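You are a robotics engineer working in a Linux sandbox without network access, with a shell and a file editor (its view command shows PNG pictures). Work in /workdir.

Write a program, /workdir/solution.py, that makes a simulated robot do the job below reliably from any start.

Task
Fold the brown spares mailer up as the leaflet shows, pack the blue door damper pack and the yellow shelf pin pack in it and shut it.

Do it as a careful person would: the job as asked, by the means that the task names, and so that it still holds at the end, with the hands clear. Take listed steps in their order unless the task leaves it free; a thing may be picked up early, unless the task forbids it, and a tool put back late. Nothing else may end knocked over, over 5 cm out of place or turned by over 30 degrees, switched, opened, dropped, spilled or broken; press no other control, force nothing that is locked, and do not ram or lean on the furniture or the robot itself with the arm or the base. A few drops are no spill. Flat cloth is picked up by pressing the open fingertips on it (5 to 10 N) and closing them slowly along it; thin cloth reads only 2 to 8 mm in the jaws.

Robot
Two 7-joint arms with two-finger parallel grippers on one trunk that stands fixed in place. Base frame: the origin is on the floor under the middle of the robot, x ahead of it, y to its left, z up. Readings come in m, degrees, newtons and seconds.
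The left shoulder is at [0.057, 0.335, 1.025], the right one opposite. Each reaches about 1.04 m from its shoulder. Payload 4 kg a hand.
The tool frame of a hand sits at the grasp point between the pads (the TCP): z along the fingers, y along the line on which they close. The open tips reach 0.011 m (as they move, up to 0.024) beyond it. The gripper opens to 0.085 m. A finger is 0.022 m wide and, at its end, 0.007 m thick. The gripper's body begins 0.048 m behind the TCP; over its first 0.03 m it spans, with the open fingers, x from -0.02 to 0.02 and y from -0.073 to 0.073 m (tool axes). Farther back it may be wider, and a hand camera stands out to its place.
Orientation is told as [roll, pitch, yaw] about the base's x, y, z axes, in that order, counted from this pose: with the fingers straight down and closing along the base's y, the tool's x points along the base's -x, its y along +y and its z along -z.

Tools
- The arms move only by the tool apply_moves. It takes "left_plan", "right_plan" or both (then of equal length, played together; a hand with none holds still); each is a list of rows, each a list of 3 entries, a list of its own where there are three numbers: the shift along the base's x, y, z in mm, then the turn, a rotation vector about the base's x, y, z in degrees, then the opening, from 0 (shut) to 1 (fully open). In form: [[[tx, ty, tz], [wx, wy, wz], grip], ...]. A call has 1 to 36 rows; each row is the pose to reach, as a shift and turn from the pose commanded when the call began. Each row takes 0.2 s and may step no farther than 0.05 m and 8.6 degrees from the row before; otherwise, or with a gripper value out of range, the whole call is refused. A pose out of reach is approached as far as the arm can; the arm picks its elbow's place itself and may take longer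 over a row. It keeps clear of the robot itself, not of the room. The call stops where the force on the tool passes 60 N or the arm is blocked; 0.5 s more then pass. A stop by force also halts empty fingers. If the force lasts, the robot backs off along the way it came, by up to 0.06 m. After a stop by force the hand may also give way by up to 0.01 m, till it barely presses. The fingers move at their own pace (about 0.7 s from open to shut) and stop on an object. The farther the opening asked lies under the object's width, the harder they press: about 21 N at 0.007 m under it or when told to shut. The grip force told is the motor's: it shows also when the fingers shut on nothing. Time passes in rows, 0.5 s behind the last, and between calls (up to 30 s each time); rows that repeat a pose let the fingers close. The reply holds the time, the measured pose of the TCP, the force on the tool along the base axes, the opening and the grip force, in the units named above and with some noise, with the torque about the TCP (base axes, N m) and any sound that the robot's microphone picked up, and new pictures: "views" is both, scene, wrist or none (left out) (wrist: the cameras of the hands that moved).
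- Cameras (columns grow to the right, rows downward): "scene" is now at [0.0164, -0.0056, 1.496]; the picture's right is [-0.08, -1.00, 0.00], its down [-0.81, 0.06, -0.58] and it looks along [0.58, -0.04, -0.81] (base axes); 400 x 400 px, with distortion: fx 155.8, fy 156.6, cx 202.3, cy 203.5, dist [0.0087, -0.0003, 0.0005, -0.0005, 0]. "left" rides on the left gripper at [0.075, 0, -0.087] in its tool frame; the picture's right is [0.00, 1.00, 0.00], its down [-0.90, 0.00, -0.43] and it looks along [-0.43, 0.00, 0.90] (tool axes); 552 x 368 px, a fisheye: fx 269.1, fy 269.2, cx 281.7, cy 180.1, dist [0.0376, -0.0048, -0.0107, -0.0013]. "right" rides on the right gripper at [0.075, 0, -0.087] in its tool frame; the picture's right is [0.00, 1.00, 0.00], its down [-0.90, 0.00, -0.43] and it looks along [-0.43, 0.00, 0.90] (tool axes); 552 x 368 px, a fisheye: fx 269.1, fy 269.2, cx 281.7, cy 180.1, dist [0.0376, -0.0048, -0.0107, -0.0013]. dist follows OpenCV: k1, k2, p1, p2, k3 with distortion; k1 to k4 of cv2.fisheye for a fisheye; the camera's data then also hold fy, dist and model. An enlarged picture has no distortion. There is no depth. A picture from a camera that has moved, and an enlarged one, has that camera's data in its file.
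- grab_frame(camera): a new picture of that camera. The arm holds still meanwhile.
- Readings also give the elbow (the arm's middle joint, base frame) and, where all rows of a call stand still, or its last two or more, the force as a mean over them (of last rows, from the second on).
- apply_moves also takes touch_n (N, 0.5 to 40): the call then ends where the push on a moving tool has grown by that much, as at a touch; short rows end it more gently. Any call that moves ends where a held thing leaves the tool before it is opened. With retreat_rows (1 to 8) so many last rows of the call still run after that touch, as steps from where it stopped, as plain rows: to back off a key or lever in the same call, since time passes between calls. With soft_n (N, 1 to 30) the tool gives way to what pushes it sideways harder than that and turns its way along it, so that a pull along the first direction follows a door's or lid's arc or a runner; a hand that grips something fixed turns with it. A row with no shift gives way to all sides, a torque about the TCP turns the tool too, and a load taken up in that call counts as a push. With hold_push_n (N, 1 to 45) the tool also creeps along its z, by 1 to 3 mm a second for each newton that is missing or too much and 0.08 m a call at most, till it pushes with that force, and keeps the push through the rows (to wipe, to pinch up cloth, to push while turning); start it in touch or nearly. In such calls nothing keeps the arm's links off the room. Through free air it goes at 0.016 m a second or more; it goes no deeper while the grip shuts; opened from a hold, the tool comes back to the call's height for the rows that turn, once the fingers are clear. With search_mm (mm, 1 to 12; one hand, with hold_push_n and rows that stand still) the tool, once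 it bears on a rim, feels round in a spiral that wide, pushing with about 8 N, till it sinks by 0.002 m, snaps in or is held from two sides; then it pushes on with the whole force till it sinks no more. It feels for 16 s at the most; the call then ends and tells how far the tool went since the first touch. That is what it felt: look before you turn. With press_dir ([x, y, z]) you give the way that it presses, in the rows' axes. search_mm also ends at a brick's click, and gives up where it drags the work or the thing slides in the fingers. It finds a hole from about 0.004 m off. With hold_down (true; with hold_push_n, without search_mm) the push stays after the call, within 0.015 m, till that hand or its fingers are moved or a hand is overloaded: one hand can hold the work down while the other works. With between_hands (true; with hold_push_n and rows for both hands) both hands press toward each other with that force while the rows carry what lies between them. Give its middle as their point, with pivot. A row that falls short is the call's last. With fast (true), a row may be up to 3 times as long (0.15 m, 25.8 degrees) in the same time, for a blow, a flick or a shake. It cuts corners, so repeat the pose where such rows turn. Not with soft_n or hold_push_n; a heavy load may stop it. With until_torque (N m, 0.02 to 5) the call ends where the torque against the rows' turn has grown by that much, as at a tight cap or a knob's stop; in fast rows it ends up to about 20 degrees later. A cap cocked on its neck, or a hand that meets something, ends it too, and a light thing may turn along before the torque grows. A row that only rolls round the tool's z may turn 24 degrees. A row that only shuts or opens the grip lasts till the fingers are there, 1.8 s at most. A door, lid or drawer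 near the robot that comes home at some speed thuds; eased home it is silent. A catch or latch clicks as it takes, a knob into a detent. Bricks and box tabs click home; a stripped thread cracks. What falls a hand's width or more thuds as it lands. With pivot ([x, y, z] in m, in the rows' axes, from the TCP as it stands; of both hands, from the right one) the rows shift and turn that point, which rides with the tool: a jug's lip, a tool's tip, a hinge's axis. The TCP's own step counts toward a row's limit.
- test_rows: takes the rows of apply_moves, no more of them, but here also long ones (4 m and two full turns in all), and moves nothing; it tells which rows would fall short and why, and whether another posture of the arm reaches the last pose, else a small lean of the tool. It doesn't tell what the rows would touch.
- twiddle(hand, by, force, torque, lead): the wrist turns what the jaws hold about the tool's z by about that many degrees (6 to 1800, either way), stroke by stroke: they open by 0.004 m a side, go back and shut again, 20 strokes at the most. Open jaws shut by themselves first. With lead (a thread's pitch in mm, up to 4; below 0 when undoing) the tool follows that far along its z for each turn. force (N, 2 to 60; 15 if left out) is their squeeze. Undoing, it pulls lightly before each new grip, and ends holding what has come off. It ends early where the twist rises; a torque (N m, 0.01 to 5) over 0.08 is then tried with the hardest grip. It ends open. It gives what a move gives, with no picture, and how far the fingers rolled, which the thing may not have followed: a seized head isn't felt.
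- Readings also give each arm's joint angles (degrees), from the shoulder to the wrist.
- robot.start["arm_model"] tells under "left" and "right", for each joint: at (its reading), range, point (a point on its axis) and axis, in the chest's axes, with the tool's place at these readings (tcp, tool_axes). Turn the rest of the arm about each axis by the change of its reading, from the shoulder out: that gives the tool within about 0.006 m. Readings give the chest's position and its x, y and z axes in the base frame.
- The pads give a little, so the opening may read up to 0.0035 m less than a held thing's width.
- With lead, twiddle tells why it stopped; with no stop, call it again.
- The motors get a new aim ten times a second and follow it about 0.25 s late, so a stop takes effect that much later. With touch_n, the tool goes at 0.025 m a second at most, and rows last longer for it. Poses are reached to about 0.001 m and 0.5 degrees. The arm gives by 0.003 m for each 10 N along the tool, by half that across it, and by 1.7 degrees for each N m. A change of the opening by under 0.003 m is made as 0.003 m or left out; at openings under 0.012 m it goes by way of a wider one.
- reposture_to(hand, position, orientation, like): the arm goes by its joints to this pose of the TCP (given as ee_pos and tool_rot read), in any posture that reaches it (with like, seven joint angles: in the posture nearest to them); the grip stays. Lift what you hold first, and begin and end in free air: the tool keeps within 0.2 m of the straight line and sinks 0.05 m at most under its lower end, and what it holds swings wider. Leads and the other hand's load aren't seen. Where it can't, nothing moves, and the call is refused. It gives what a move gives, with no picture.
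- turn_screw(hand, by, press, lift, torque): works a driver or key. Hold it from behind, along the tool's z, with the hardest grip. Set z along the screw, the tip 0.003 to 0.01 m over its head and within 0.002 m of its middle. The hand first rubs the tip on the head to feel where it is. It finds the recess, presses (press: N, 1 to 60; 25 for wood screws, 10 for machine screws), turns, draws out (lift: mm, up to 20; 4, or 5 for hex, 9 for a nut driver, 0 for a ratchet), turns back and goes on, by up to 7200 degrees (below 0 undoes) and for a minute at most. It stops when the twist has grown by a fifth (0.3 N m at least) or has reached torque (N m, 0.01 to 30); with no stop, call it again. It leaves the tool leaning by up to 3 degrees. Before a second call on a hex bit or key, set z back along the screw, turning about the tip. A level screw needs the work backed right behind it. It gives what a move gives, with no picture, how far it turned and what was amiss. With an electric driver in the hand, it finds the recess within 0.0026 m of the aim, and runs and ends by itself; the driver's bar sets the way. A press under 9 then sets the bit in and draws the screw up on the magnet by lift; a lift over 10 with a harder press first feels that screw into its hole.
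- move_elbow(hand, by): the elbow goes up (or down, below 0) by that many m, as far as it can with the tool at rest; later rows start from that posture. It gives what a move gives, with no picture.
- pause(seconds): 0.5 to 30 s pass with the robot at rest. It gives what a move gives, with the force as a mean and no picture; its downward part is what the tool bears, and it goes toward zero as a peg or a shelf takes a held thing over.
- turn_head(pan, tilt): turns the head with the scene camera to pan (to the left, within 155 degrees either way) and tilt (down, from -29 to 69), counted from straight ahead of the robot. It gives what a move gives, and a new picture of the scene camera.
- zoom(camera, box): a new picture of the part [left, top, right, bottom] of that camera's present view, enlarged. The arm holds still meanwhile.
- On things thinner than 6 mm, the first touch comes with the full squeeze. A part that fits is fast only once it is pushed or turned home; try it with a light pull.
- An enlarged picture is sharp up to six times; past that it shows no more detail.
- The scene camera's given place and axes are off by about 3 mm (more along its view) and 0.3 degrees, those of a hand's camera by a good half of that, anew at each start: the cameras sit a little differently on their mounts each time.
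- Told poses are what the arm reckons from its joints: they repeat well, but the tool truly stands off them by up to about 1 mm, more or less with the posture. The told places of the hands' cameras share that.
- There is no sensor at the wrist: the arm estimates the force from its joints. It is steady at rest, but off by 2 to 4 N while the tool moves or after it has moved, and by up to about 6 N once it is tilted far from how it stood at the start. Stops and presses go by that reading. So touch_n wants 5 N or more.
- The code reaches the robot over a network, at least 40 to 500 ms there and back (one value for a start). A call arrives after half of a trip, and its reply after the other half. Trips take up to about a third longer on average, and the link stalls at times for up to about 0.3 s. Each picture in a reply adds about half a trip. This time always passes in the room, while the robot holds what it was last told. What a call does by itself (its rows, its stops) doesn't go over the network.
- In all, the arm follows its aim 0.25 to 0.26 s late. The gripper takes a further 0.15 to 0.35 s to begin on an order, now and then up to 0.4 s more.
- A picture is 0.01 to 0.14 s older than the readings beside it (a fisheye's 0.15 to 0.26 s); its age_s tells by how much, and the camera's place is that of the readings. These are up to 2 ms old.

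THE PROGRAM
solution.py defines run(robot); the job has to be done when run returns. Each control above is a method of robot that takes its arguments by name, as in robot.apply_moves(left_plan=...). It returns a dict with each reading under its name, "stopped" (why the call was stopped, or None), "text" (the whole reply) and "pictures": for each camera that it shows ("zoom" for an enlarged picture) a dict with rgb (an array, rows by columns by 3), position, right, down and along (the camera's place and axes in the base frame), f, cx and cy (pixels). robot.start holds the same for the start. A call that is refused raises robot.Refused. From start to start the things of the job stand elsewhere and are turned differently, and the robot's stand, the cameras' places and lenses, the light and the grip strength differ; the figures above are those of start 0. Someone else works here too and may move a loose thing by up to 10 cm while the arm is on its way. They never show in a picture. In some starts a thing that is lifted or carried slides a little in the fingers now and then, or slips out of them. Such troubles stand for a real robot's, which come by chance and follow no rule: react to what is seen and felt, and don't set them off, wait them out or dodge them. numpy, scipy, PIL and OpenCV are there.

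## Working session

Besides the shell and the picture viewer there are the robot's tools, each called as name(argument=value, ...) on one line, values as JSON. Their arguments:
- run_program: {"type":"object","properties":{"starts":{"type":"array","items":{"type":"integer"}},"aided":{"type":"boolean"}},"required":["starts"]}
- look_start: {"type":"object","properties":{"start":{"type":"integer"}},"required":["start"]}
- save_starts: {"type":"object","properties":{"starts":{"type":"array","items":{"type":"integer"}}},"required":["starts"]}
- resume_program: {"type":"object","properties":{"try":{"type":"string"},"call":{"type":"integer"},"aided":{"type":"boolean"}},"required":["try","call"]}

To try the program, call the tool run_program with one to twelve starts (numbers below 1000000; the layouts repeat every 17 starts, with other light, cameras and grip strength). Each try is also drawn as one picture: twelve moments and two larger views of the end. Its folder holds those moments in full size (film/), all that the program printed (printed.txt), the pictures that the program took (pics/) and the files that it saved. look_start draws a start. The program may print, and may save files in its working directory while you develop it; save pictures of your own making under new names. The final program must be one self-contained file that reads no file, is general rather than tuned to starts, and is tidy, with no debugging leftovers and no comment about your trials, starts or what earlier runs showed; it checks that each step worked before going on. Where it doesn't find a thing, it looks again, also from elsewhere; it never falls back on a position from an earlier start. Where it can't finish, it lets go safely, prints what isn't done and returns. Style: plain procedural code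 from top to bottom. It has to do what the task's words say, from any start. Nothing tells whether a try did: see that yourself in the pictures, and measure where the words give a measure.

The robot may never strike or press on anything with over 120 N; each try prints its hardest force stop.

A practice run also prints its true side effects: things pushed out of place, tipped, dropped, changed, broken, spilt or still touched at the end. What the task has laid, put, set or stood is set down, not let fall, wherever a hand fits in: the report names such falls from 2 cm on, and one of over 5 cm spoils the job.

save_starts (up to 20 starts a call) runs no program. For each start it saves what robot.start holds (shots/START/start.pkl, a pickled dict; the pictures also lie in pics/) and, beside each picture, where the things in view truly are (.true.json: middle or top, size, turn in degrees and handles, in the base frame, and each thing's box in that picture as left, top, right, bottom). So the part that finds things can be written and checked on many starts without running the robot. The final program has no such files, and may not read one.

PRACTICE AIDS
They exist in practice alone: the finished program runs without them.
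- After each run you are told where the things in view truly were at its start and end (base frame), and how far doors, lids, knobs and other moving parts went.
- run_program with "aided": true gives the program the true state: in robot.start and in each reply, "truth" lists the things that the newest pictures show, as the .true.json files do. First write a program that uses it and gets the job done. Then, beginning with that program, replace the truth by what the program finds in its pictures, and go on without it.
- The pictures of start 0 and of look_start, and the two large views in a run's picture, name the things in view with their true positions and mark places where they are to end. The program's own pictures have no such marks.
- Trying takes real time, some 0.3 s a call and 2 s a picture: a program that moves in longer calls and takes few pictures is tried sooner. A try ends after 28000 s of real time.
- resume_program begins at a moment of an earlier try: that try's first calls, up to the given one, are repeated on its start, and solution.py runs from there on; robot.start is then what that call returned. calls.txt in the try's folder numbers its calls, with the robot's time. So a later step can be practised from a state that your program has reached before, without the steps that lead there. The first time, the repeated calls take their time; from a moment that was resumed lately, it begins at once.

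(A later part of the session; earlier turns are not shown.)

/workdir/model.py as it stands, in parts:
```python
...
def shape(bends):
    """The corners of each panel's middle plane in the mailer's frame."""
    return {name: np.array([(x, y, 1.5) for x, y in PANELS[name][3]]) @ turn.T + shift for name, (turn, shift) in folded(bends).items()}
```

```bash
cd /workdir && ls runs | tail -8; ls runs/031_start24 | head -60; grep -n "fold_ears" runs/031_start24/log.txt | cut -c1-220
```

```text
027_start16
028_start16
029_start16
030_start16
031_start17
031_start22
031_start23
031_start24
calls.txt
film
film.png
joints.txt
log.txt
look01.pkl
look02.pkl
look03.pkl
look04.pkl
look05.pkl
look06.pkl
look07.pkl
look08.pkl
look09.pkl
look10.pkl
look11.pkl
look12.pkl
look13.pkl
pics
printed.txt
solution.py
70:70 183 fold_ears/clamp l[210 109 208] F[-1 0 0] w55 r[-121 -44 263] F[1 0 0] w18  
71:71 189 fold_ears/clamp l[48 -56 17] F[0 0 0] w35 r[-200 -60 121] F[0 1 1] w0  
72:72 192 fold_ears/clamp l[48 -57 10] F[0 0 0] w3 M=([482,53,732],90,0) 
73:73 193 fold_ears/clamp l[47 -57 7] F[7 7 25] w3 M=([483,52,732],90,0) 
74:74 196 fold_ears r[-127 115 22] F[0 1 0] w0  
75:75 201 fold_ears r[-65 41 22] F[-11 8 6] w0 BW=115 FW=93 LBE=19 LOW=-7 LWT=6 lid=-9 ROW=2 M=([503,62,734],94,2) 
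76:76 205 fold_ears r[-189 30 40] F[2 0 0] w0 BW=96 FW=91 LBE=5 LFE=-44 LOW=0 LWT=1 ROW=1 M=([488,48,732],91,0) 
77:77 207 fold_ears r[-126 -115 21] F[0 0 0] w0 lid=-5 
78:78 212 fold_ears r[-59 -37 21] F[1 2 1] w0 LFE=162 M=([487,48,732],91,0) 
79:79 215 fold_ears r[-190 -30 40] F[2 1 0] w0 LFE=85 
80:80 216 fold_ears/unclamp l[47 -57 6] F[1 -2 1] w3 FW=90 M=([483,52,732],90,0) 
81:81 218 fold_ears/unclamp l[46 -57 8] F[1 -1 0] w34 BW=95 M=([483,52,731],90,0) 
82:82 220 fold_ears/unclamp l[170 -70 170] F[0 -1 1] w34  
94:94 251 fold_ears/clamp l[-208 -109 200] F[0 0 0] w34 r[122 -44 262] F[1 0 0] w20  
95:95 257 fold_ears/clamp l[-48 -56 14] F[-1 1 1] w34 r[201 -59 121] F[0 0 1] w0  
96:96 259 fold_ears/clamp l[-48 -56 10] F[0 1 0] w3 M=([483,55,732],-90,0) 
97:97 261 fold_ears/clamp l[-47 -56 7] F[-6 -5 30] w3  
98:98 263 fold_ears r[126 116 20] F[-1 -1 0] w0  
99:99 268 fold_ears r[60 39 21] F[-1 -2 -1] w0 BW=81 lid=-5 RBE=161 
100:100 271 fold_ears r[190 30 40] F[-2 -1 0] w0 RBE=86 
101:101 273 fold_ears r[126 -115 20] F[-1 -1 0] w0 M=([483,54,732],-90,0) 
102:102 278 fold_ears r[60 -36 21] F[-1 0 0] w0 RFE=167 
103:103 281 fold_ears r[191 -30 40] F[-2 0 0] w0 RFE=89 
104:104 282 fold_ears/unclamp l[-47 -55 7] F[1 1 3] w3 M=([483,55,732],-90,0) 
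105:105 284 fold_ears/unclamp l[-47 -56 8] F[1 1 0] w34 RBE=85 
106:106 287 fold_ears/unclamp l[-171 -70 171] F[0 0 0] w34  
```

```bash
cd /workdir && for s in 17 22 23; do echo == $s; grep "fold_ears" runs/031_start$s/log.txt | grep -v "clamp" | cut -c1-200; done
```

```text
== 17
79 193 fold_ears r[-127 114 21] F[1 1 -3] w0  
80 197 fold_ears r[-61 39 21] F[0 -1 -2] w0 BW=81 LBE=172 M=([503,-147,732],91,0) 
81 201 fold_ears r[-189 30 39] F[-1 0 -2] w0 LBE=90 
82 203 fold_ears r[-126 -115 21] F[-1 1 -3] w0  
83 208 fold_ears r[-60 -37 21] F[-1 2 -2] w0 LFE=162 
84 211 fold_ears r[-190 -30 40] F[0 1 -4] w0 FW=91 LFE=84 M=([503,-147,732],90,0) 
103 252 fold_ears r[126 115 21] F[2 -1 -3] w0  
104 257 fold_ears r[60 39 21] F[1 -2 -3] w0 RBE=164 M=([498,-146,732],-90,0) 
105 259 fold_ears r[191 29 40] F[0 0 -4] w0 RBE=86 
106 261 fold_ears r[127 -116 21] F[2 0 -3] w0 M=([499,-146,732],-90,0) 
107 266 fold_ears r[61 -36 21] F[1 0 -4] w0 RFE=168 
108 269 fold_ears r[190 -30 39] F[0 0 -3] w0 RFE=88 
== 22
95 207 fold_ears r[-127 114 21] F[-1 2 2] w0  
96 211 fold_ears r[-60 38 21] F[1 -2 1] w0 BW=81 LBE=172 lid=-3 M=([525,-98,732],91,0) 
97 214 fold_ears r[-189 30 40] F[1 -2 0] w0 BW=82 LBE=90 M=([525,-98,732],90,0) 
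98 217 fold_ears r[-126 -115 21] F[2 2 -1] w0  
99 221 fold_ears r[-60 -36 21] F[0 1 -3] w0 LFE=159 
100 224 fold_ears r[-189 -29 39] F[2 0 -1] w0 LFE=82 
119 265 fold_ears r[127 115 20] F[2 -1 -2] w0  
120 269 fold_ears r[60 38 21] F[2 -2 -2] w0 RBE=161 M=([521,-99,732],-90,0) 
121 272 fold_ears r[191 29 40] F[-1 -1 -1] w0 RBE=84 
122 274 fold_ears r[127 -115 21] F[2 0 -1] w0  
123 278 fold_ears r[61 -36 20] F[0 0 -1] w0 RFE=170 
124 282 fold_ears r[191 -30 40] F[-2 -1 -1] w0 RFE=88 
== 23
81 220 fold_ears r[-126 114 21] F[1 1 -1] w0  
82 225 fold_ears r[-60 38 21] F[0 -1 0] w0 BW=82 FW=91 LBE=172 M=([535,-99,732],91,0) 
83 229 fold_ears r[-189 30 39] F[1 1 -1] w0 LBE=92 
84 232 fold_ears r[-127 -115 20] F[1 2 -1] w0  
85 236 fold_ears r[-60 -36 20] F[0 3 -2] w0 LFE=160 M=([535,-99,732],90,0) 
86 240 fold_ears r[-189 -30 39] F[0 1 -2] w0 LFE=84 
105 291 fold_ears r[126 115 22] F[1 -2 -1] w0  
106 295 fold_ears r[60 38 22] F[0 -3 -1] w0 BW=83 RBE=163 
107 298 fold_ears r[190 30 40] F[-1 -1 -1] w0 BW=82 RBE=86 
108 301 fold_ears r[126 -114 21] F[1 -2 -1] w0  
109 306 fold_ears r[60 -36 21] F[0 2 -1] w0 RFE=169 
110 309 fold_ears r[190 -29 41] F[0 -1 -2] w0 RFE=90 
```

```bash
cd /workdir && sed -n 1,69p runs/031_start24/log.txt | cut -c1-200; cat runs/031_start24/printed.txt | head -30
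```

```text
1 4 survey l[53 222 201] F[0 0 1] w85 r[-361 -163 279] F[1 0 0] w47 M=([524,92,731],55,0) b=([856,126,738],-97,0) y=([768,-16,738],146,0) 
2 grab_frame survey 
3 10 survey r[-250 -84 270] F[0 0 0] w47  
4 11 survey r[-238 -77 270] F[-1 0 0] w47  
5 13 survey/look l[53 222 200] F[0 0 0] w85 r[ 0 -20 260] F[-2 2 -1] w47  
6 grab_frame survey/look/locate/pictures 
7 zoom survey/look/locate/pictures 
8 20 lay_out/slide l[54 222 213] F[1 0 -1] w8 r[-92 -26 176] F[0 0 -1] w10  
9 23 lay_out/slide l[56 170 14] F[0 1 0] w0 r[-100 -25 17] F[1 0 1] w0  
10 25 lay_out/slide l[56 170 3] F[-1 2 13] w0 r[-100 -25 4] F[-2 1 8] w0  
11 28 lay_out/slide l[53 69 3] F[3 5 12] w0 r[-194 41 4] F[3 0 6] w0 M=([527,13,732],31,0) 
12 29 lay_out/slide l[51 67 30] F[0 0 0] w0 r[-197 43 33] F[-1 1 0] w0 M=([527,12,732],31,0) 
13 32 lay_out/look l[-13 264 200] F[1 1 0] w0 r[-1 -20 256] F[-2 0 -1] w47  
14 grab_frame lay_out/look/locate/pictures 
15 zoom lay_out/look/locate/pictures 
16 37 lay_out/slide l[81 179 13] F[0 0 1] w0 r[-100 -26 21] F[0 1 1] w0  
17 39 lay_out/slide l[81 179 3] F[-2 3 11] w0 r[-99 -26 4] F[-2 -1 8] w0 M=([527,12,731],31,0) 
18 42 lay_out/slide l[91 78 3] F[1 5 10] w0 r[-177 28 4] F[3 -3 5] w0 M=([491,-40,732],5,0) y=([777,-26,738],153,0) 
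19 43 lay_out/slide l[88 76 30] F[0 0 0] w0 r[-180 29 33] F[0 0 -2] w0 M=([491,-41,732],4,0) 
20 46 lay_out/look l[-86 297 199] F[0 1 0] w0 r[ 1 -20 256] F[0 0 0] w47  
21 grab_frame lay_out/look/locate/pictures 
22 zoom lay_out/look/locate/pictures 
23 54 raise_wall l[-20 0 2] F[0 0 0] w85 r[-20 -140 -32] F[0 0 0] w85  
24 56 raise_wall l[-19 3 5] F[-4 6 24] w86 r[-20 -115 -23] F[0 -1 -1] w85 M=([491,-41,731],4,0) 
25 59 raise_wall r[-20 -108 19] F[0 1 2] w85 FW=47 
26 65 raise_wall l[-79 47 61] F[1 0 0] w85 M=([491,-40,732],4,0) 
27 70 raise_wall l[-158 -1 15] F[1 1 0] w85  
28 71 raise_wall l[-157 -2 6] F[-3 7 31] w86  
29 74 raise_wall r[-20 -33 40] F[0 -2 1] w85 FW=131 M=([491,-40,732],5,0) 
30 77 raise_wall r[-19 -22 29] F[-8 -19 34] w86 FW=147 LFE=-18 RFE=-18 M=([491,-39,731],5,0) 
31 78 raise_wall r[-19 -19 23] F[-7 -17 33] w86 FW=154 LFE=-34 RFE=-34 
32 79 raise_wall r[-19 -16 17] F[-5 -11 28] w86 FW=162 LFE=-66 RFE=-66 
33 80 raise_wall r[-19 -16 15] F[-7 -12 34] w86 FW=164 LFE=-79 RFE=-79 
34 81 raise_wall r[-19 -15 14] F[-8 -12 41] w86 FW=166 
35 88 raise_wall l[-157 -2 6] F[-1 6 30] w86 r[-19 -15 14] F[-7 -11 38] w86 FW=165 
36 91 raise_wall r[-20 -139 45] F[0 2 0] w85 FW=99 LFE=-45 RFE=-45 M=([491,-39,732],5,0) 
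37 93 raise_wall l[-158 -1 114] F[1 1 0] w85 r[-20 -201 260] F[-1 1 1] w85  
38 96 look l[-97 310 200] F[0 -1 0] w85 r[ 0 -20 269] F[-1 -1 -1] w47  
39 grab_frame look/locate/pictures 
40 zoom look/locate/pictures 
41 102 turn_to/carry r[-1 -56 24] F[0 -1 1] w47  
42 104 turn_to/carry r[-1 -57 28] F[0 -1 -1] w3 FW=90 
43 110 turn_to/carry r[6 76 25] F[1 0 -1] w3 M=([483,-19,732],172,0) 
44 111 turn_to/carry r[-2 79 25] F[1 0 0] w3 M=([482,-17,732],180,1) 
45 112 turn_to/carry r[ 0 -56 20] F[-1 0 2] w47 M=([482,-17,732],180,0) 
46 115 turn_to/look l[110 -280 200] F[0 -2 0] w85 r[ 0 -20 260] F[1 -1 -1] w47  
47 grab_frame turn_to/look/locate/pictures 
48 zoom turn_to/look/locate/pictures 
49 122 raise_wall l[109 -280 200] F[0 0 0] w85 r[12 121 215] F[0 -1 1] w70  
50 128 raise_wall l[158 0 16] F[-1 -1 0] w85 r[20 312 -38] F[0 0 1] w84  
51 130 raise_wall l[158 0 6] F[2 -6 34] w86 r[21 273 -34] F[0 -2 2] w84  
52 138 raise_wall r[21 35 38] F[2 3 2] w84 BW=132 lid=1 RIW=1 TF=1 M=([483,-17,732],180,0) 
53 140 raise_wall r[19 24 28] F[9 24 36] w86 BW=147 LBE=-18 RBE=-18 RIW=0 M=([483,-15,731],-180,0) 
54 141 raise_wall r[19 21 24] F[9 21 38] w86 BW=152 LBE=-32 lid=-2 RBE=-32 
55 142 raise_wall r[19 19 20] F[8 19 39] w86 BW=158 FW=84 LBE=-53 lid=-9 RBE=-53 
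56 144 raise_wall r[19 17 15] F[9 16 40] w86 BW=163 FW=82 LBE=-77 lid=-17 RBE=-77 
57 151 raise_wall l[157 1 6] F[0 -6 33] w86 r[19 17 15] F[8 15 39] w86 LBE=-79 lid=-18 RBE=-79 
58 154 raise_wall r[20 138 44] F[1 0 1] w84 BW=99 LBE=-44 lid=-5 RBE=-44 RIW=1 M=([483,-15,732],-180,0) 
59 157 raise_wall l[158 0 113] F[-1 -1 0] w85 r[20 200 258] F[0 0 0] w84 RIW=0 M=([482,-15,731],-180,0) 
60 160 look l[109 -280 200] F[0 1 0] w85 r[ 0 -20 269] F[-1 0 -1] w47  
61 grab_frame look/locate/pictures 
62 zoom look/locate/pictures 
63 166 turn_to/carry r[ 1 -56 24] F[0 2 1] w47  
64 169 turn_to/carry r[ 0 -57 28] F[0 1 0] w3 BW=98 FW=90 M=([483,-14,732],-180,0) 
65 172 turn_to/carry r[-57 -69 25] F[0 0 1] w3 BW=96 M=([482,53,732],90,1) 
66 174 turn_to/carry r[ 0 -56 20] F[0 0 0] w47 M=([482,53,731],90,0) 
67 177 turn_to/look l[210 110 200] F[-1 -1 0] w85 r[ 0 -19 260] F[1 0 0] w47  
68 grab_frame turn_to/look/locate/pictures 
69 zoom turn_to/look/locate/pictures 
edge -97.0 ahead 482.83187245519593
7 13s [524.  92.  55.] 
15 32s [527.  12.  31.] 
22 46s [491. -41.   4.] 
40 96s [491. -39.   5.] FW=99 LFE=-45 RFE=-45
48 115s [482. -17. 180.] FW=90 LFE=-45 RFE=-45
62 160s [ 482.  -15. -180.] BW=99 FW=82 LBE=-44 LFE=-45 lid=-5 RBE=-44 RFE=-45 TF=1
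69 177s [482.  53.  90.] BW=96 FW=90 LBE=-44 LFE=-45 lid=-5 RBE=-44 RFE=-45 TF=1
85 224s [483.  52.  90.] BW=95 FW=90 LBE=5 LFE=85 LWT=1 lid=-5 RBE=-44 RFE=-45 TF=-1
93 244s [482.  55. -90.] BW=92 FW=90 LBE=5 LFE=85 LWT=1 lid=-6 RBE=-44 RFE=-45 TF=-1
109 291s [483.  55. -90.] BW=81 FW=90 LBE=5 LFE=85 LWT=1 lid=-5 RBE=85 RFE=89 TF=-1
139 351s [483.  55. -90.] BW=91 FW=90 LBE=5 LFE=85 LWT=1 lid=-4 RBE=90 RFE=90 RIW=95 RLW=1 ROW=90 RWT=85 TF=-1
147 371s [482.  55.  90.] BW=91 FW=90 LBE=4 LFE=85 LWT=1 lid=-5 RBE=90 RFE=90 RIW=95 RLW=1 ROW=90 RWT=85 TF=-1
TROUBLE 156 stopped in row 3 (right hand): the force on the tool passed its limit at 60 N (the readings are from after the stop); the commanded pose is now the measured one
real 950.5324115753174
```

```bash
cd /workdir && cat clear.py; cat sheet.py; for s in 17 22 23 24; do grep -v "^[0-9]* {" runs/031_start$s/printed.txt | cut -c1-150 | sed -n 1,12p; done
```

```text
exec(open('/workdir/lib.py').read()); exec(open('/workdir/model.py').read())
np.set_printoptions(precision=1, suppress=True, linewidth=200)
def boxpts(x0,x1,prof,d=2.5):
    """prof: closed polygon in (y,b); extruded along x"""
    out=[]; prof=np.array(prof,float)
    for a,b in zip(prof,np.roll(prof,-1,0)):
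        n=int(np.linalg.norm(b-a)/d)+1
        for t in np.arange(n)/n:
            p=a+(b-a)*t
            for x in np.linspace(x0,x1,int((x1-x0)/d/1.5)+2): out.append((x,p[0],p[1]))
    return np.array(out)
from functools import lru_cache
@lru_cache(200)
def hand_parts(grip):
    g=grip*42.5; iy=g+7.7; th=np.arccos((iy-12.7)/57.15); iz=61.4+57.15*np.sin(th); tipz=iz+44.5
    d=th-np.radians(48.8)
    cy,cb=iy+17.9,50.7; oy,ob=30.6+31.7*np.cos(d-.12),tipz-54.9-31.7*np.sin(d-.12)
    P={}
    for s in (1,-1):
        P[f'tip{s:+d}']=boxpts(-11,11,[(s*g,0),(s*(g+7),0),(s*(g+13),8),(s*(g+13),38),(s*g,38)])
        P[f'link{s:+d}']=np.vstack([boxpts(-14,14,[(s*(g+13),34),(s*(cy+4),cb-4),(s*(oy+6),ob-3),(s*(oy+3),ob+6),(s*30,tipz-48),(s*(g+3),44)]),
             boxpts(-19.5,19.5,[(s*(iy-5),40),(s*(iy+5),40),(s*18,tipz-61),(s*8,tipz-61)])])
    b0=tipz-63
    cyl=lambda r,b1,b2:np.array([(r*np.cos(a),r*np.sin(a),b) for a in np.linspace(0,6.28,70) for b in np.arange(b1,b2,4)])
    P['body']=np.vstack([boxpts(-30,30,[(-38,b0-8),(38,b0-8),(38,b0+30),(-38,b0+30)]),cyl(38,b0+15,b0+70),cyl(48,b0+70,b0+220)])
    P['plug']=boxpts(-57,-35,[(-27,b0),(27,b0),(27,b0+50),(-27,b0+50)])
    P['cam']=boxpts(40,98,[(-22,b0),(22,b0),(22,b0+50),(-22,b0+50)])
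    return P
def world_parts(p):
    _,ax=tool_of(p)
    return {n:p[:3]+(v*[1,1,-1])@ax.T for n,v in hand_parts(round(float(p[6]),2)).items()}
def poly_dist(q,poly):
    poly=np.array(poly,float); a=poly; b=np.roll(poly,-1,0); e=b-a
    w=q[:,None]-a; t=np.clip((w*e).sum(2)/np.maximum((e*e).sum(1),1e-9),0,1)
    d=np.linalg.norm(w-t[...,None]*e,axis=2).min(1)
    cr=((a[:,1]>q[:,1:2])!=(b[:,1]>q[:,1:2]))&(q[:,0:1]<a[:,0]+e[:,0]*(q[:,1:2]-a[:,1])/np.where(e[:,1]==0,1e-9,e[:,1]))
    return np.where(cr.sum(1)%2==1,0,d)
def clearance(p,bends,box=(0,0,0),table=0,limit=8,edge=None):
    out={}; pl=folded(bends)
    for hn,pts in world_parts(p).items():
        if edge is not None:
            on=pts[pts[:,1]>edge]
            if len(on) and on[:,2].min()-table<limit: out[hn,'bench']=on[:,2].min()-table
        loc=(pts-[box[0],box[1],table])@Rotation.from_euler('z',box[2],degrees=True).as_matrix()
        for n,(R,t) in pl.items():
            f=(loc-t)@R; h=np.maximum(np.abs(f[:,2]-1.5)-1.5,0); m=h<limit
            if not m.any(): continue
            d=np.hypot(poly_dist(f[m,:2],PANELS[n][3]),h[m]).min()
            if d<limit: out[hn,n if isinstance(n,str) else f'{n[0]}{n[1]:+d}']=d
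    return out
def between(p,q):
    from scipy.spatial import cKDTree
    A=world_parts(p); B=world_parts(q); best=(1e9,)
    for b,v in B.items():
        t=cKDTree(v)
        for a,u in A.items(): best=min(best,(round(t.query(u)[0].min(),1),a,b))
    return best
def show(tag,p,bends,**k):
    print(tag,' '.join(f'{a}/{b}={d:.0f}' for (a,b),d in sorted(clearance(p,bends,**k).items(),key=lambda i:i[1])))
def along(tag,ps,bends,n=5,**k):
    for i,(a,b) in enumerate(zip(ps,ps[1:])):
        w={}
        for t in np.linspace(0,1,n):
            for key,d in clearance(a+(b-a)*t,bends,**k).items(): w[key]=min(w.get(key,99),d)
        print(tag,i,' '.join(f'{a}/{b}={d:.0f}' for (a,b),d in sorted(w.items(),key=lambda i:i[1])))

def at(tip,cam,grip,lean=(0,0)): return pose(tip,cam-180,grip,lean)
def L(m,az): return (m*np.cos(np.radians(az)),m*np.sin(np.radians(az)))
import sys,glob,os
from PIL import Image, ImageDraw
def main():
    run=sys.argv[1]
    d=sorted(glob.glob('/workdir/runs/*'))[-1] if run=='last' else glob.glob(f'/workdir/runs/{run}*')[0]
    pat=sys.argv[2] if len(sys.argv)>2 else '*'
    sz=int(sys.argv[3]) if len(sys.argv)>3 else 400
    cols=int(sys.argv[4]) if len(sys.argv)>4 else 4
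    fs=[f for f in sorted(glob.glob(d+f'/pics/{pat}.png')) if not os.path.basename(f).startswith('000')]
    if len(sys.argv)>5: fs=eval('fs['+sys.argv[5]+']') if ':' in sys.argv[5] else [fs[int(i)] for i in sys.argv[5].split(',')]
    rows=(len(fs)+cols-1)//cols
    W=Image.new('RGB',(sz*min(cols,len(fs)),sz*rows))
    for i,f in enumerate(fs):
        im=Image.open(f); k=sz/max(im.size); im=im.resize((int(im.size[0]*k),int(im.size[1]*k)),Image.LANCZOS)
        ImageDraw.Draw(im).text((3,3),os.path.basename(f)[:-4],fill=(255,255,0))
        W.paste(im,((i%cols)*sz,(i//cols)*sz))
    W.save('/workdir/pics/s.png'); print(d,len(fs))
main()
edge -295.0 ahead 497.6607748959286
7 13s [ 600. -110.   71.] 
15 31s [ 563. -123.   55.] 
22 45s [ 528. -187.   28.] 
29 58s [ 494. -231.    3.] 
47 105s [ 494. -230.    4.] FW=99 LFE=-45 RFE=-45
55 123s [ 498. -215. -180.] FW=90 LFE=-45 RFE=-45
67 161s [ 499. -213. -179.] BW=96 FW=82 LBE=-41 LFE=-44 lid=-2 RBE=-41 RFE=-45 TF=1
74 176s [ 499. -143.   90.] BW=93 FW=90 LBE=-41 LFE=-44 lid=-2 RBE=-41 RFE=-45 TF=1
90 219s [ 499. -144.   90.] BW=81 FW=90 LBE=90 LFE=84 lid=-2 RBE=-41 RFE=-45 TF=1
98 235s [ 498. -143.  -90.] BW=82 FW=90 LBE=90 LFE=84 lid=-2 RBE=-41 RFE=-45 TF=1
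114 278s [ 497. -144.  -90.] BW=82 FW=90 LBE=90 LFE=84 lid=-2 RBE=86 RFE=88 TF=1
edge -247.0 ahead 520.5352536857074
7 12s [511. -56. 135.] 
15 30s [528. -75.  97.] 
22 42s [521. -86.  62.] 
29 54s [ 532. -127.   29.] 
36 67s [ 514. -173.    6.] 
43 78s [ 516. -181.    2.] 
62 122s [ 517. -178.    3.] FW=98 LFE=-44 RFE=-44
70 139s [ 522. -166. -180.] FW=90 LFE=-44 RFE=-44
83 176s [ 523. -164. -179.] BW=97 FW=82 LBE=-43 LFE=-44 lid=-4 RBE=-43 RFE=-44 TF=1
90 190s [521. -96.  90.] BW=94 FW=90 LBE=-43 LFE=-44 lid=-4 RBE=-43 RFE=-44 TF=1
106 232s [521. -96.  90.] BW=82 FW=90 LBE=90 LFE=82 lid=-3 RBE=-43 RFE=-44 TF=1
edge -247.0 ahead 529.1666565026753
7 14s [523. -53. -95.] 
15 34s [505. -57. -64.] 
22 50s [ 496. -115.  -30.] 
29 65s [ 517. -181.   -3.] 
48 118s [ 519. -172.    0.] FW=99 LFE=-45 LIW=-1 RFE=-45
56 139s [ 529. -166.  180.] FW=90 LFE=-45 RFE=-45
69 182s [ 529. -164. -179.] BW=98 FW=82 LBE=-44 LFE=-45 lid=-4 RBE=-44 RFE=-45 TF=1
76 199s [530. -96.  90.] BW=95 FW=90 LBE=-44 LFE=-45 lid=-4 RBE=-44 RFE=-45 TF=1
92 250s [530. -96.  90.] BW=82 FW=90 LBE=92 LFE=84 lid=-4 RBE=-44 RFE=-45 TF=1
100 272s [529. -95. -90.] BW=82 FW=90 LBE=91 LFE=84 lid=-4 RBE=-44 RFE=-45 TF=1
116 318s [528. -94. -90.] BW=82 FW=90 LBE=91 LFE=84 lid=-4 RBE=86 RFE=90 TF=1
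edge -97.0 ahead 482.83187245519593
7 13s [524.  92.  55.] 
15 32s [527.  12.  31.] 
22 46s [491. -41.   4.] 
40 96s [491. -39.   5.] FW=99 LFE=-45 RFE=-45
48 115s [482. -17. 180.] FW=90 LFE=-45 RFE=-45
62 160s [ 482.  -15. -180.] BW=99 FW=82 LBE=-44 LFE=-45 lid=-5 RBE=-44 RFE=-45 TF=1
69 177s [482.  53.  90.] BW=96 FW=90 LBE=-44 LFE=-45 lid=-5 RBE=-44 RFE=-45 TF=1
85 224s [483.  52.  90.] BW=95 FW=90 LBE=5 LFE=85 LWT=1 lid=-5 RBE=-44 RFE=-45 TF=-1
93 244s [482.  55. -90.] BW=92 FW=90 LBE=5 LFE=85 LWT=1 lid=-6 RBE=-44 RFE=-45 TF=-1
109 291s [483.  55. -90.] BW=81 FW=90 LBE=5 LFE=85 LWT=1 lid=-5 RBE=85 RFE=89 TF=-1
139 351s [483.  55. -90.] BW=91 FW=90 LBE=5 LFE=85 LWT=1 lid=-4 RBE=90 RFE=90 RIW=95 RLW=1 ROW=90 RWT=85 TF=-1
```

```bash
cd /workdir && sed -n '74,79p' runs/031_start24/joints.txt | cut -c1-250 | sed 's/.* r \[/r [/'; for s in 17 22 23; do echo == $s; grep -E "look_for|draw_near|put_in" runs/031_start$s/log.txt | grep -E "b=|y=|STOP" | cut -c1-170; done
```

```text
r [ 462   54  989    0    0 -270] el [ 226 -149 1366] j [  49   36   10   63   -6   81 -129]
r [ 438  -67  992    0    0 -106] el [ 230 -286 1407] j [ 16  25 -28  84  12  74  28]
r [ 423 -146  851    0  -20    0] el [ 279 -460 1360] j [-29  38 -58 116  22  36 142]
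r [ 423 -145  850    0  -20    0] el [ 279 -460 1360] j [-29  38 -58 116  22  36 142]
r [ 422 -145  849    0  -20    0] el [ 280 -459 1360] j [-29  38 -58 116  22  36 142]
r [598 -71 750 -20 -49 -22] el [ 399 -553 1135] j [-32  76 -55 106  28   0 147]
== 17
235 533 draw_near r[204 -112 5] F[0 -1 1] w26 b=([611,-188,738],104,0) 
241 543 put_in r[169 -111 11] F[-1 1 1] w45 b=([612,-188,739],104,0) 
242 549 put_in r[167 -93 34] F[0 -1 0] w45 b=([609,-167,766],-64,9) 
243 552 put_in r[-18 -7 77] F[1 0 -1] w45 b=([423,-83,809],-89,0) 
244 554 put_in r[-17 4 10] F[-1 -2 3] w45 M=([441,-77,732],1,0) b=([424,-72,742],-89,0) 
245 556 put_in r[-17 5 9] F[-1 -1 0] w54 M=([441,-77,731],1,0) b=([424,-72,741],-89,0) 
248 562 put_in r[0 4 12] F[0 0 -1] w0 M=([434,-76,731],0,0) b=([396,-72,741],-92,0) 
257 580 draw_near r[188 -91 4] F[0 0 1] w26 y=([604,-52,738],-179,0) 
262 589 put_in r[170 25 7] F[0 -1 2] w68 BW=91 lid=80 RLW=89 TF=53 M=([417,-6,731],17,0) b=([379,-11,741],-75,0) 
263 591 put_in r[168 24 11] F[0 0 0] w46 lid=77 M=([416,-5,731],18,0) y=([604,-52,739],-179,0) 
264 597 put_in r[167 -45 35] F[-1 0 -1] w46 lid=43 RLW=88 TF=50 M=([421,6,731],24,0) b=([384,-3,741],-69,0) y=([600,-121,766],15,29) 
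265 602 put_in r[18 -6 78] F[0 -1 -2] w46 y=([452,-82,809],-90,0) 
266 604 put_in r[19 6 12] F[0 1 4] w45 FW=91 M=([410,32,731],24,0) b=([372,21,741],-69,0) y=([453,-68,746],-90,9) 
267 607 put_in r[18 5 9] F[0 0 1] w54 y=([453,-68,738],-90,0) 
277 624 put_in r[ -2 -111 11] F[-1 0 -1] w46 y=([453,-68,739],-90,0) 
278 628 put_in r[17 -7 78] F[0 0 -1] w45 BW=90 LLW=89 lid=38 RLW=104 M=([319,38,731],34,0) b=([287,20,741],-58,0) y=([428,33,809],-66,0) 
279 630 put_in r[18 -2 59] F[-2 -1 6] w47 RIW=86 RLW=101 RWT=93 M=([316,38,731],35,0) b=([285,21,741],-57,0) y=([429,35,800],-66,20) STOP stops so far: 1, the hardest at 
== 22
247 524 draw_near r[379 -113 19] F[0 0 0] w26 b=([798,-146,738],-73,0) 
248 528 draw_near r[206 -131 4] F[1 2 0] w26 b=([642,-178,738],-73,0) 
249 529 draw_near r[216 -131 59] F[2 1 -2] w26 b=([641,-178,738],-73,0) 
254 537 put_in r[177 -154 12] F[0 0 -2] w45 b=([642,-178,739],-73,0) 
255 540 put_in r[-18 -6 78] F[0 0 2] w45 b=([444,-35,809],-89,0) 
256 542 put_in r[-18 5 11] F[-2 -2 3] w45 b=([443,-24,742],-89,0) 
257 544 put_in r[-18 5 10] F[0 0 0] w54 b=([444,-23,741],-89,0) 
260 549 put_in r[0 5 13] F[1 0 0] w0 lid=-3 M=([455,-27,731],0,0) b=([417,-23,741],-91,0) 
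269 564 draw_near r[199 -100 4] F[3 1 0] w26 y=([625,-71,738],69,0) 
275 574 put_in r[171 -44 12] F[0 0 -2] w45 y=([625,-71,739],69,0) 
276 578 put_in r[19 -6 79] F[0 -1 -2] w45 y=([473,-34,810],91,0) 
277 580 put_in r[19 5 11] F[0 0 2] w45 M=([455,-26,731],0,0) b=([415,-23,741],-92,0) y=([474,-24,742],90,0) 
278 582 put_in r[19 5 11] F[-1 2 0] w54 b=([410,-23,741],-92,0) y=([473,-23,741],90,0) 
== 23
234 606 draw_near r[441 27 13] F[0 -1 -2] w25 b=([900,-47,738],160,0) 
240 623 draw_near r[205 -117 4] F[0 0 -1] w26 b=([634,-118,738],103,0) 
246 635 put_in r[162 -93 12] F[1 0 -1] w45 b=([634,-118,739],103,0) 
247 641 put_in r[166 -91 35] F[-1 0 -1] w45 b=([637,-115,766],-63,9) 
248 644 put_in r[-18 -7 78] F[1 0 -1] w45 b=([452,-34,801],-89,1) 
249 647 put_in r[-18 3 17] F[-5 -4 15] w45 b=([452,-24,741],-89,0) 
253 657 put_in r[0 4 12] F[-1 0 -2] w0 M=([463,-27,731],1,0) b=([425,-24,741],-91,0) 
262 681 draw_near r[186 -94 5] F[0 1 -2] w26 y=([667,35,738],-90,0) 
268 693 put_in r[205 57 12] F[-1 1 -2] w45 y=([667,35,739],-90,0) 
269 697 put_in r[18 -7 78] F[0 0 -2] w45 y=([481,-34,809],-89,0) 
270 700 put_in r[18 3 16] F[-2 -3 12] w45 y=([481,-23,747],-89,1) 
271 703 put_in r[19 5 15] F[2 -1 7] w54 M=([463,-27,731],0,0) b=([422,-23,741],-91,0) y=([482,-24,741],-89,0) 
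```

```bash
cd /workdir && cat > /tmp/l.py <<'E'
import json,numpy as np
for s in range(17):
    T={}
    for c in ('scene','left','right'):
        for x in json.load(open(f'shots/{s}/pics/000_{c}.true.json'))['things']: T[x['name']]=x
    e=T['mailer leaflet']['centre'][1]*1000-530
    f=lambda n:(np.round(np.array(T[n]['centre'][:2])*1000-[0,e]).astype(int).tolist(),round(T[n]['yaw']))
    print(s,round(e),'leaf x',round(T['mailer leaflet']['centre'][0]*1000),'M',f('brown spares mailer'),*[(n[0],f(n)) for n in sorted(T) if n.endswith('pack')],[n for n in T if 'mailer' not in n and not n.endswith('pack')])
E
python3 /tmp/l.py
```

```text
0 -295 leaf x 539 M ([600, 185], 71) ('b', ([825, 198], 65)) ('y', ([783, 410], -158)) []
1 -196 leaf x 550 M ([530, 230], -71) ('b', ([833, 79], 18)) ('y', ([846, 259], 117)) []
2 -244 leaf x 612 M ([623, 273], 96) ('b', ([779, 82], 175)) ('y', ([853, 286], -100)) []
3 -296 leaf x 550 M ([582, 248], -16) ('b', ([830, 374], -4)) ('y', ([820, 118], 151)) []
4 -196 leaf x 550 M ([504, 150], 13) ('b', ([808, 81], 9)) ('y', ([727, 316], 38)) []
5 -246 leaf x 550 M ([511, 190], 135) ('b', ([797, 101], -73)) ('y', ([786, 241], 80)) []
6 -246 leaf x 650 M ([524, 193], -95) ('b', ([915, 297], 126)) ('y', ([811, 397], -5)) []
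7 -97 leaf x 550 M ([524, 189], 55) ('b', ([856, 223], -97)) ('y', ([768, 81], 146)) []
8 -197 leaf x 600 M ([599, 271], 17) ('b', ([819, 89], -114)) ('y', ([895, 308], 84)) []
9 -146 leaf x 650 M ([606, 162], 73) ('b', ([826, 65], 34)) ('y', ([908, 175], -155)) []
10 -197 leaf x 550 M ([556, 84], -2) ('b', ([831, 186], -137)) ('y', ([851, 362], -56)) []
11 -196 leaf x 550 M ([506, 125], -27) ('b', ([767, 151], 105)) ('y', ([730, 407], 147)) []
12 -143 leaf x 539 M ([568, 160], -14) ('b', ([812, 51], 27)) ('y', ([820, 238], -14)) []
13 -247 leaf x 600 M ([578, 256], 10) ('b', ([873, 79], 60)) ('y', ([896, 275], 142)) []
14 -247 leaf x 600 M ([563, 169], 41) ('b', ([837, 219], -88)) ('y', ([885, 383], 2)) []
15 -197 leaf x 623 M ([563, 247], 30) ('b', ([798, 139], 166)) ('y', ([842, 302], -152)) []
16 -197 leaf x 550 M ([507, 137], 1) ('b', ([810, 166], -29)) ('y', ([802, 264], -17)) []
```

```bash
cd /workdir && cat > lk.py <<'E'
import sys,pickle,glob,numpy as np,cv2
run,key,sz,cols=sys.argv[1],sys.argv[2],int(sys.argv[3]),int(sys.argv[4])
fs=sorted(glob.glob(f'/workdir/runs/{run}/look*.pkl'))
if len(sys.argv)>5: fs=[fs[int(i)-1] for i in sys.argv[5].split(',')]
ims=[]
for f in fs:
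    d=pickle.load(open(f,'rb'))
    if key not in d['pics']: continue
    im=d['pics'][key]['rgb']; k=sz/im.shape[1]; im=cv2.resize(im,None,fx=k,fy=k,interpolation=cv2.INTER_AREA if k<1 else cv2.INTER_CUBIC).copy()
    cv2.putText(im,f[-6:-4],(3,14),0,.5,(255,255,0),1); ims.append(im)
print(d['pics'][key]['rgb'].shape if key in d['pics'] else '',{k:v for k,v in d['pics'].get(key,{}).items() if k!='rgb'})
while len(ims)%cols: ims.append(ims[0]*0)
cv2.imwrite('/workdir/pics/s.png',np.vstack([np.hstack(ims[i:i+cols]) for i in range(0,len(ims),cols)])[...,::-1])
E
python3 lk.py 031_start22 zoom 400 4 2,5,7,9,11,12,14,15,17,18,20,22,24,25,27,30; ls runs/031_start22/look*|wc -l
```

```text
29Traceback (most recent call last):
  File "/workdir/lk.py", line 4, in <module>
    if len(sys.argv)>5: fs=[fs[int(i)-1] for i in sys.argv[5].split(',')]
                            ~~^^^^^^^^^^
IndexError: list index out of range
```

```bash
cd /workdir && python3 lk.py 031_start22 zoom 400 4 2,5,8,9,10,11,12,14,15,17,18,20,22,24,25,29
```

```text
(552, 552, 3) {'position': array([ 0.5296, -0.0468,  1.0974]), 'right': array([-1.0e-04, -1.0e+00,  1.7e-03]), 'down': array([-9.013e-01,  8.000e-04,  4.334e-01]), 'along': array([-0.4334, -0.0016, -0.9012]), 'f': 410.3, 'cx': 277.6, 'cy': 366.4, 'age_s': 0.165}
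```

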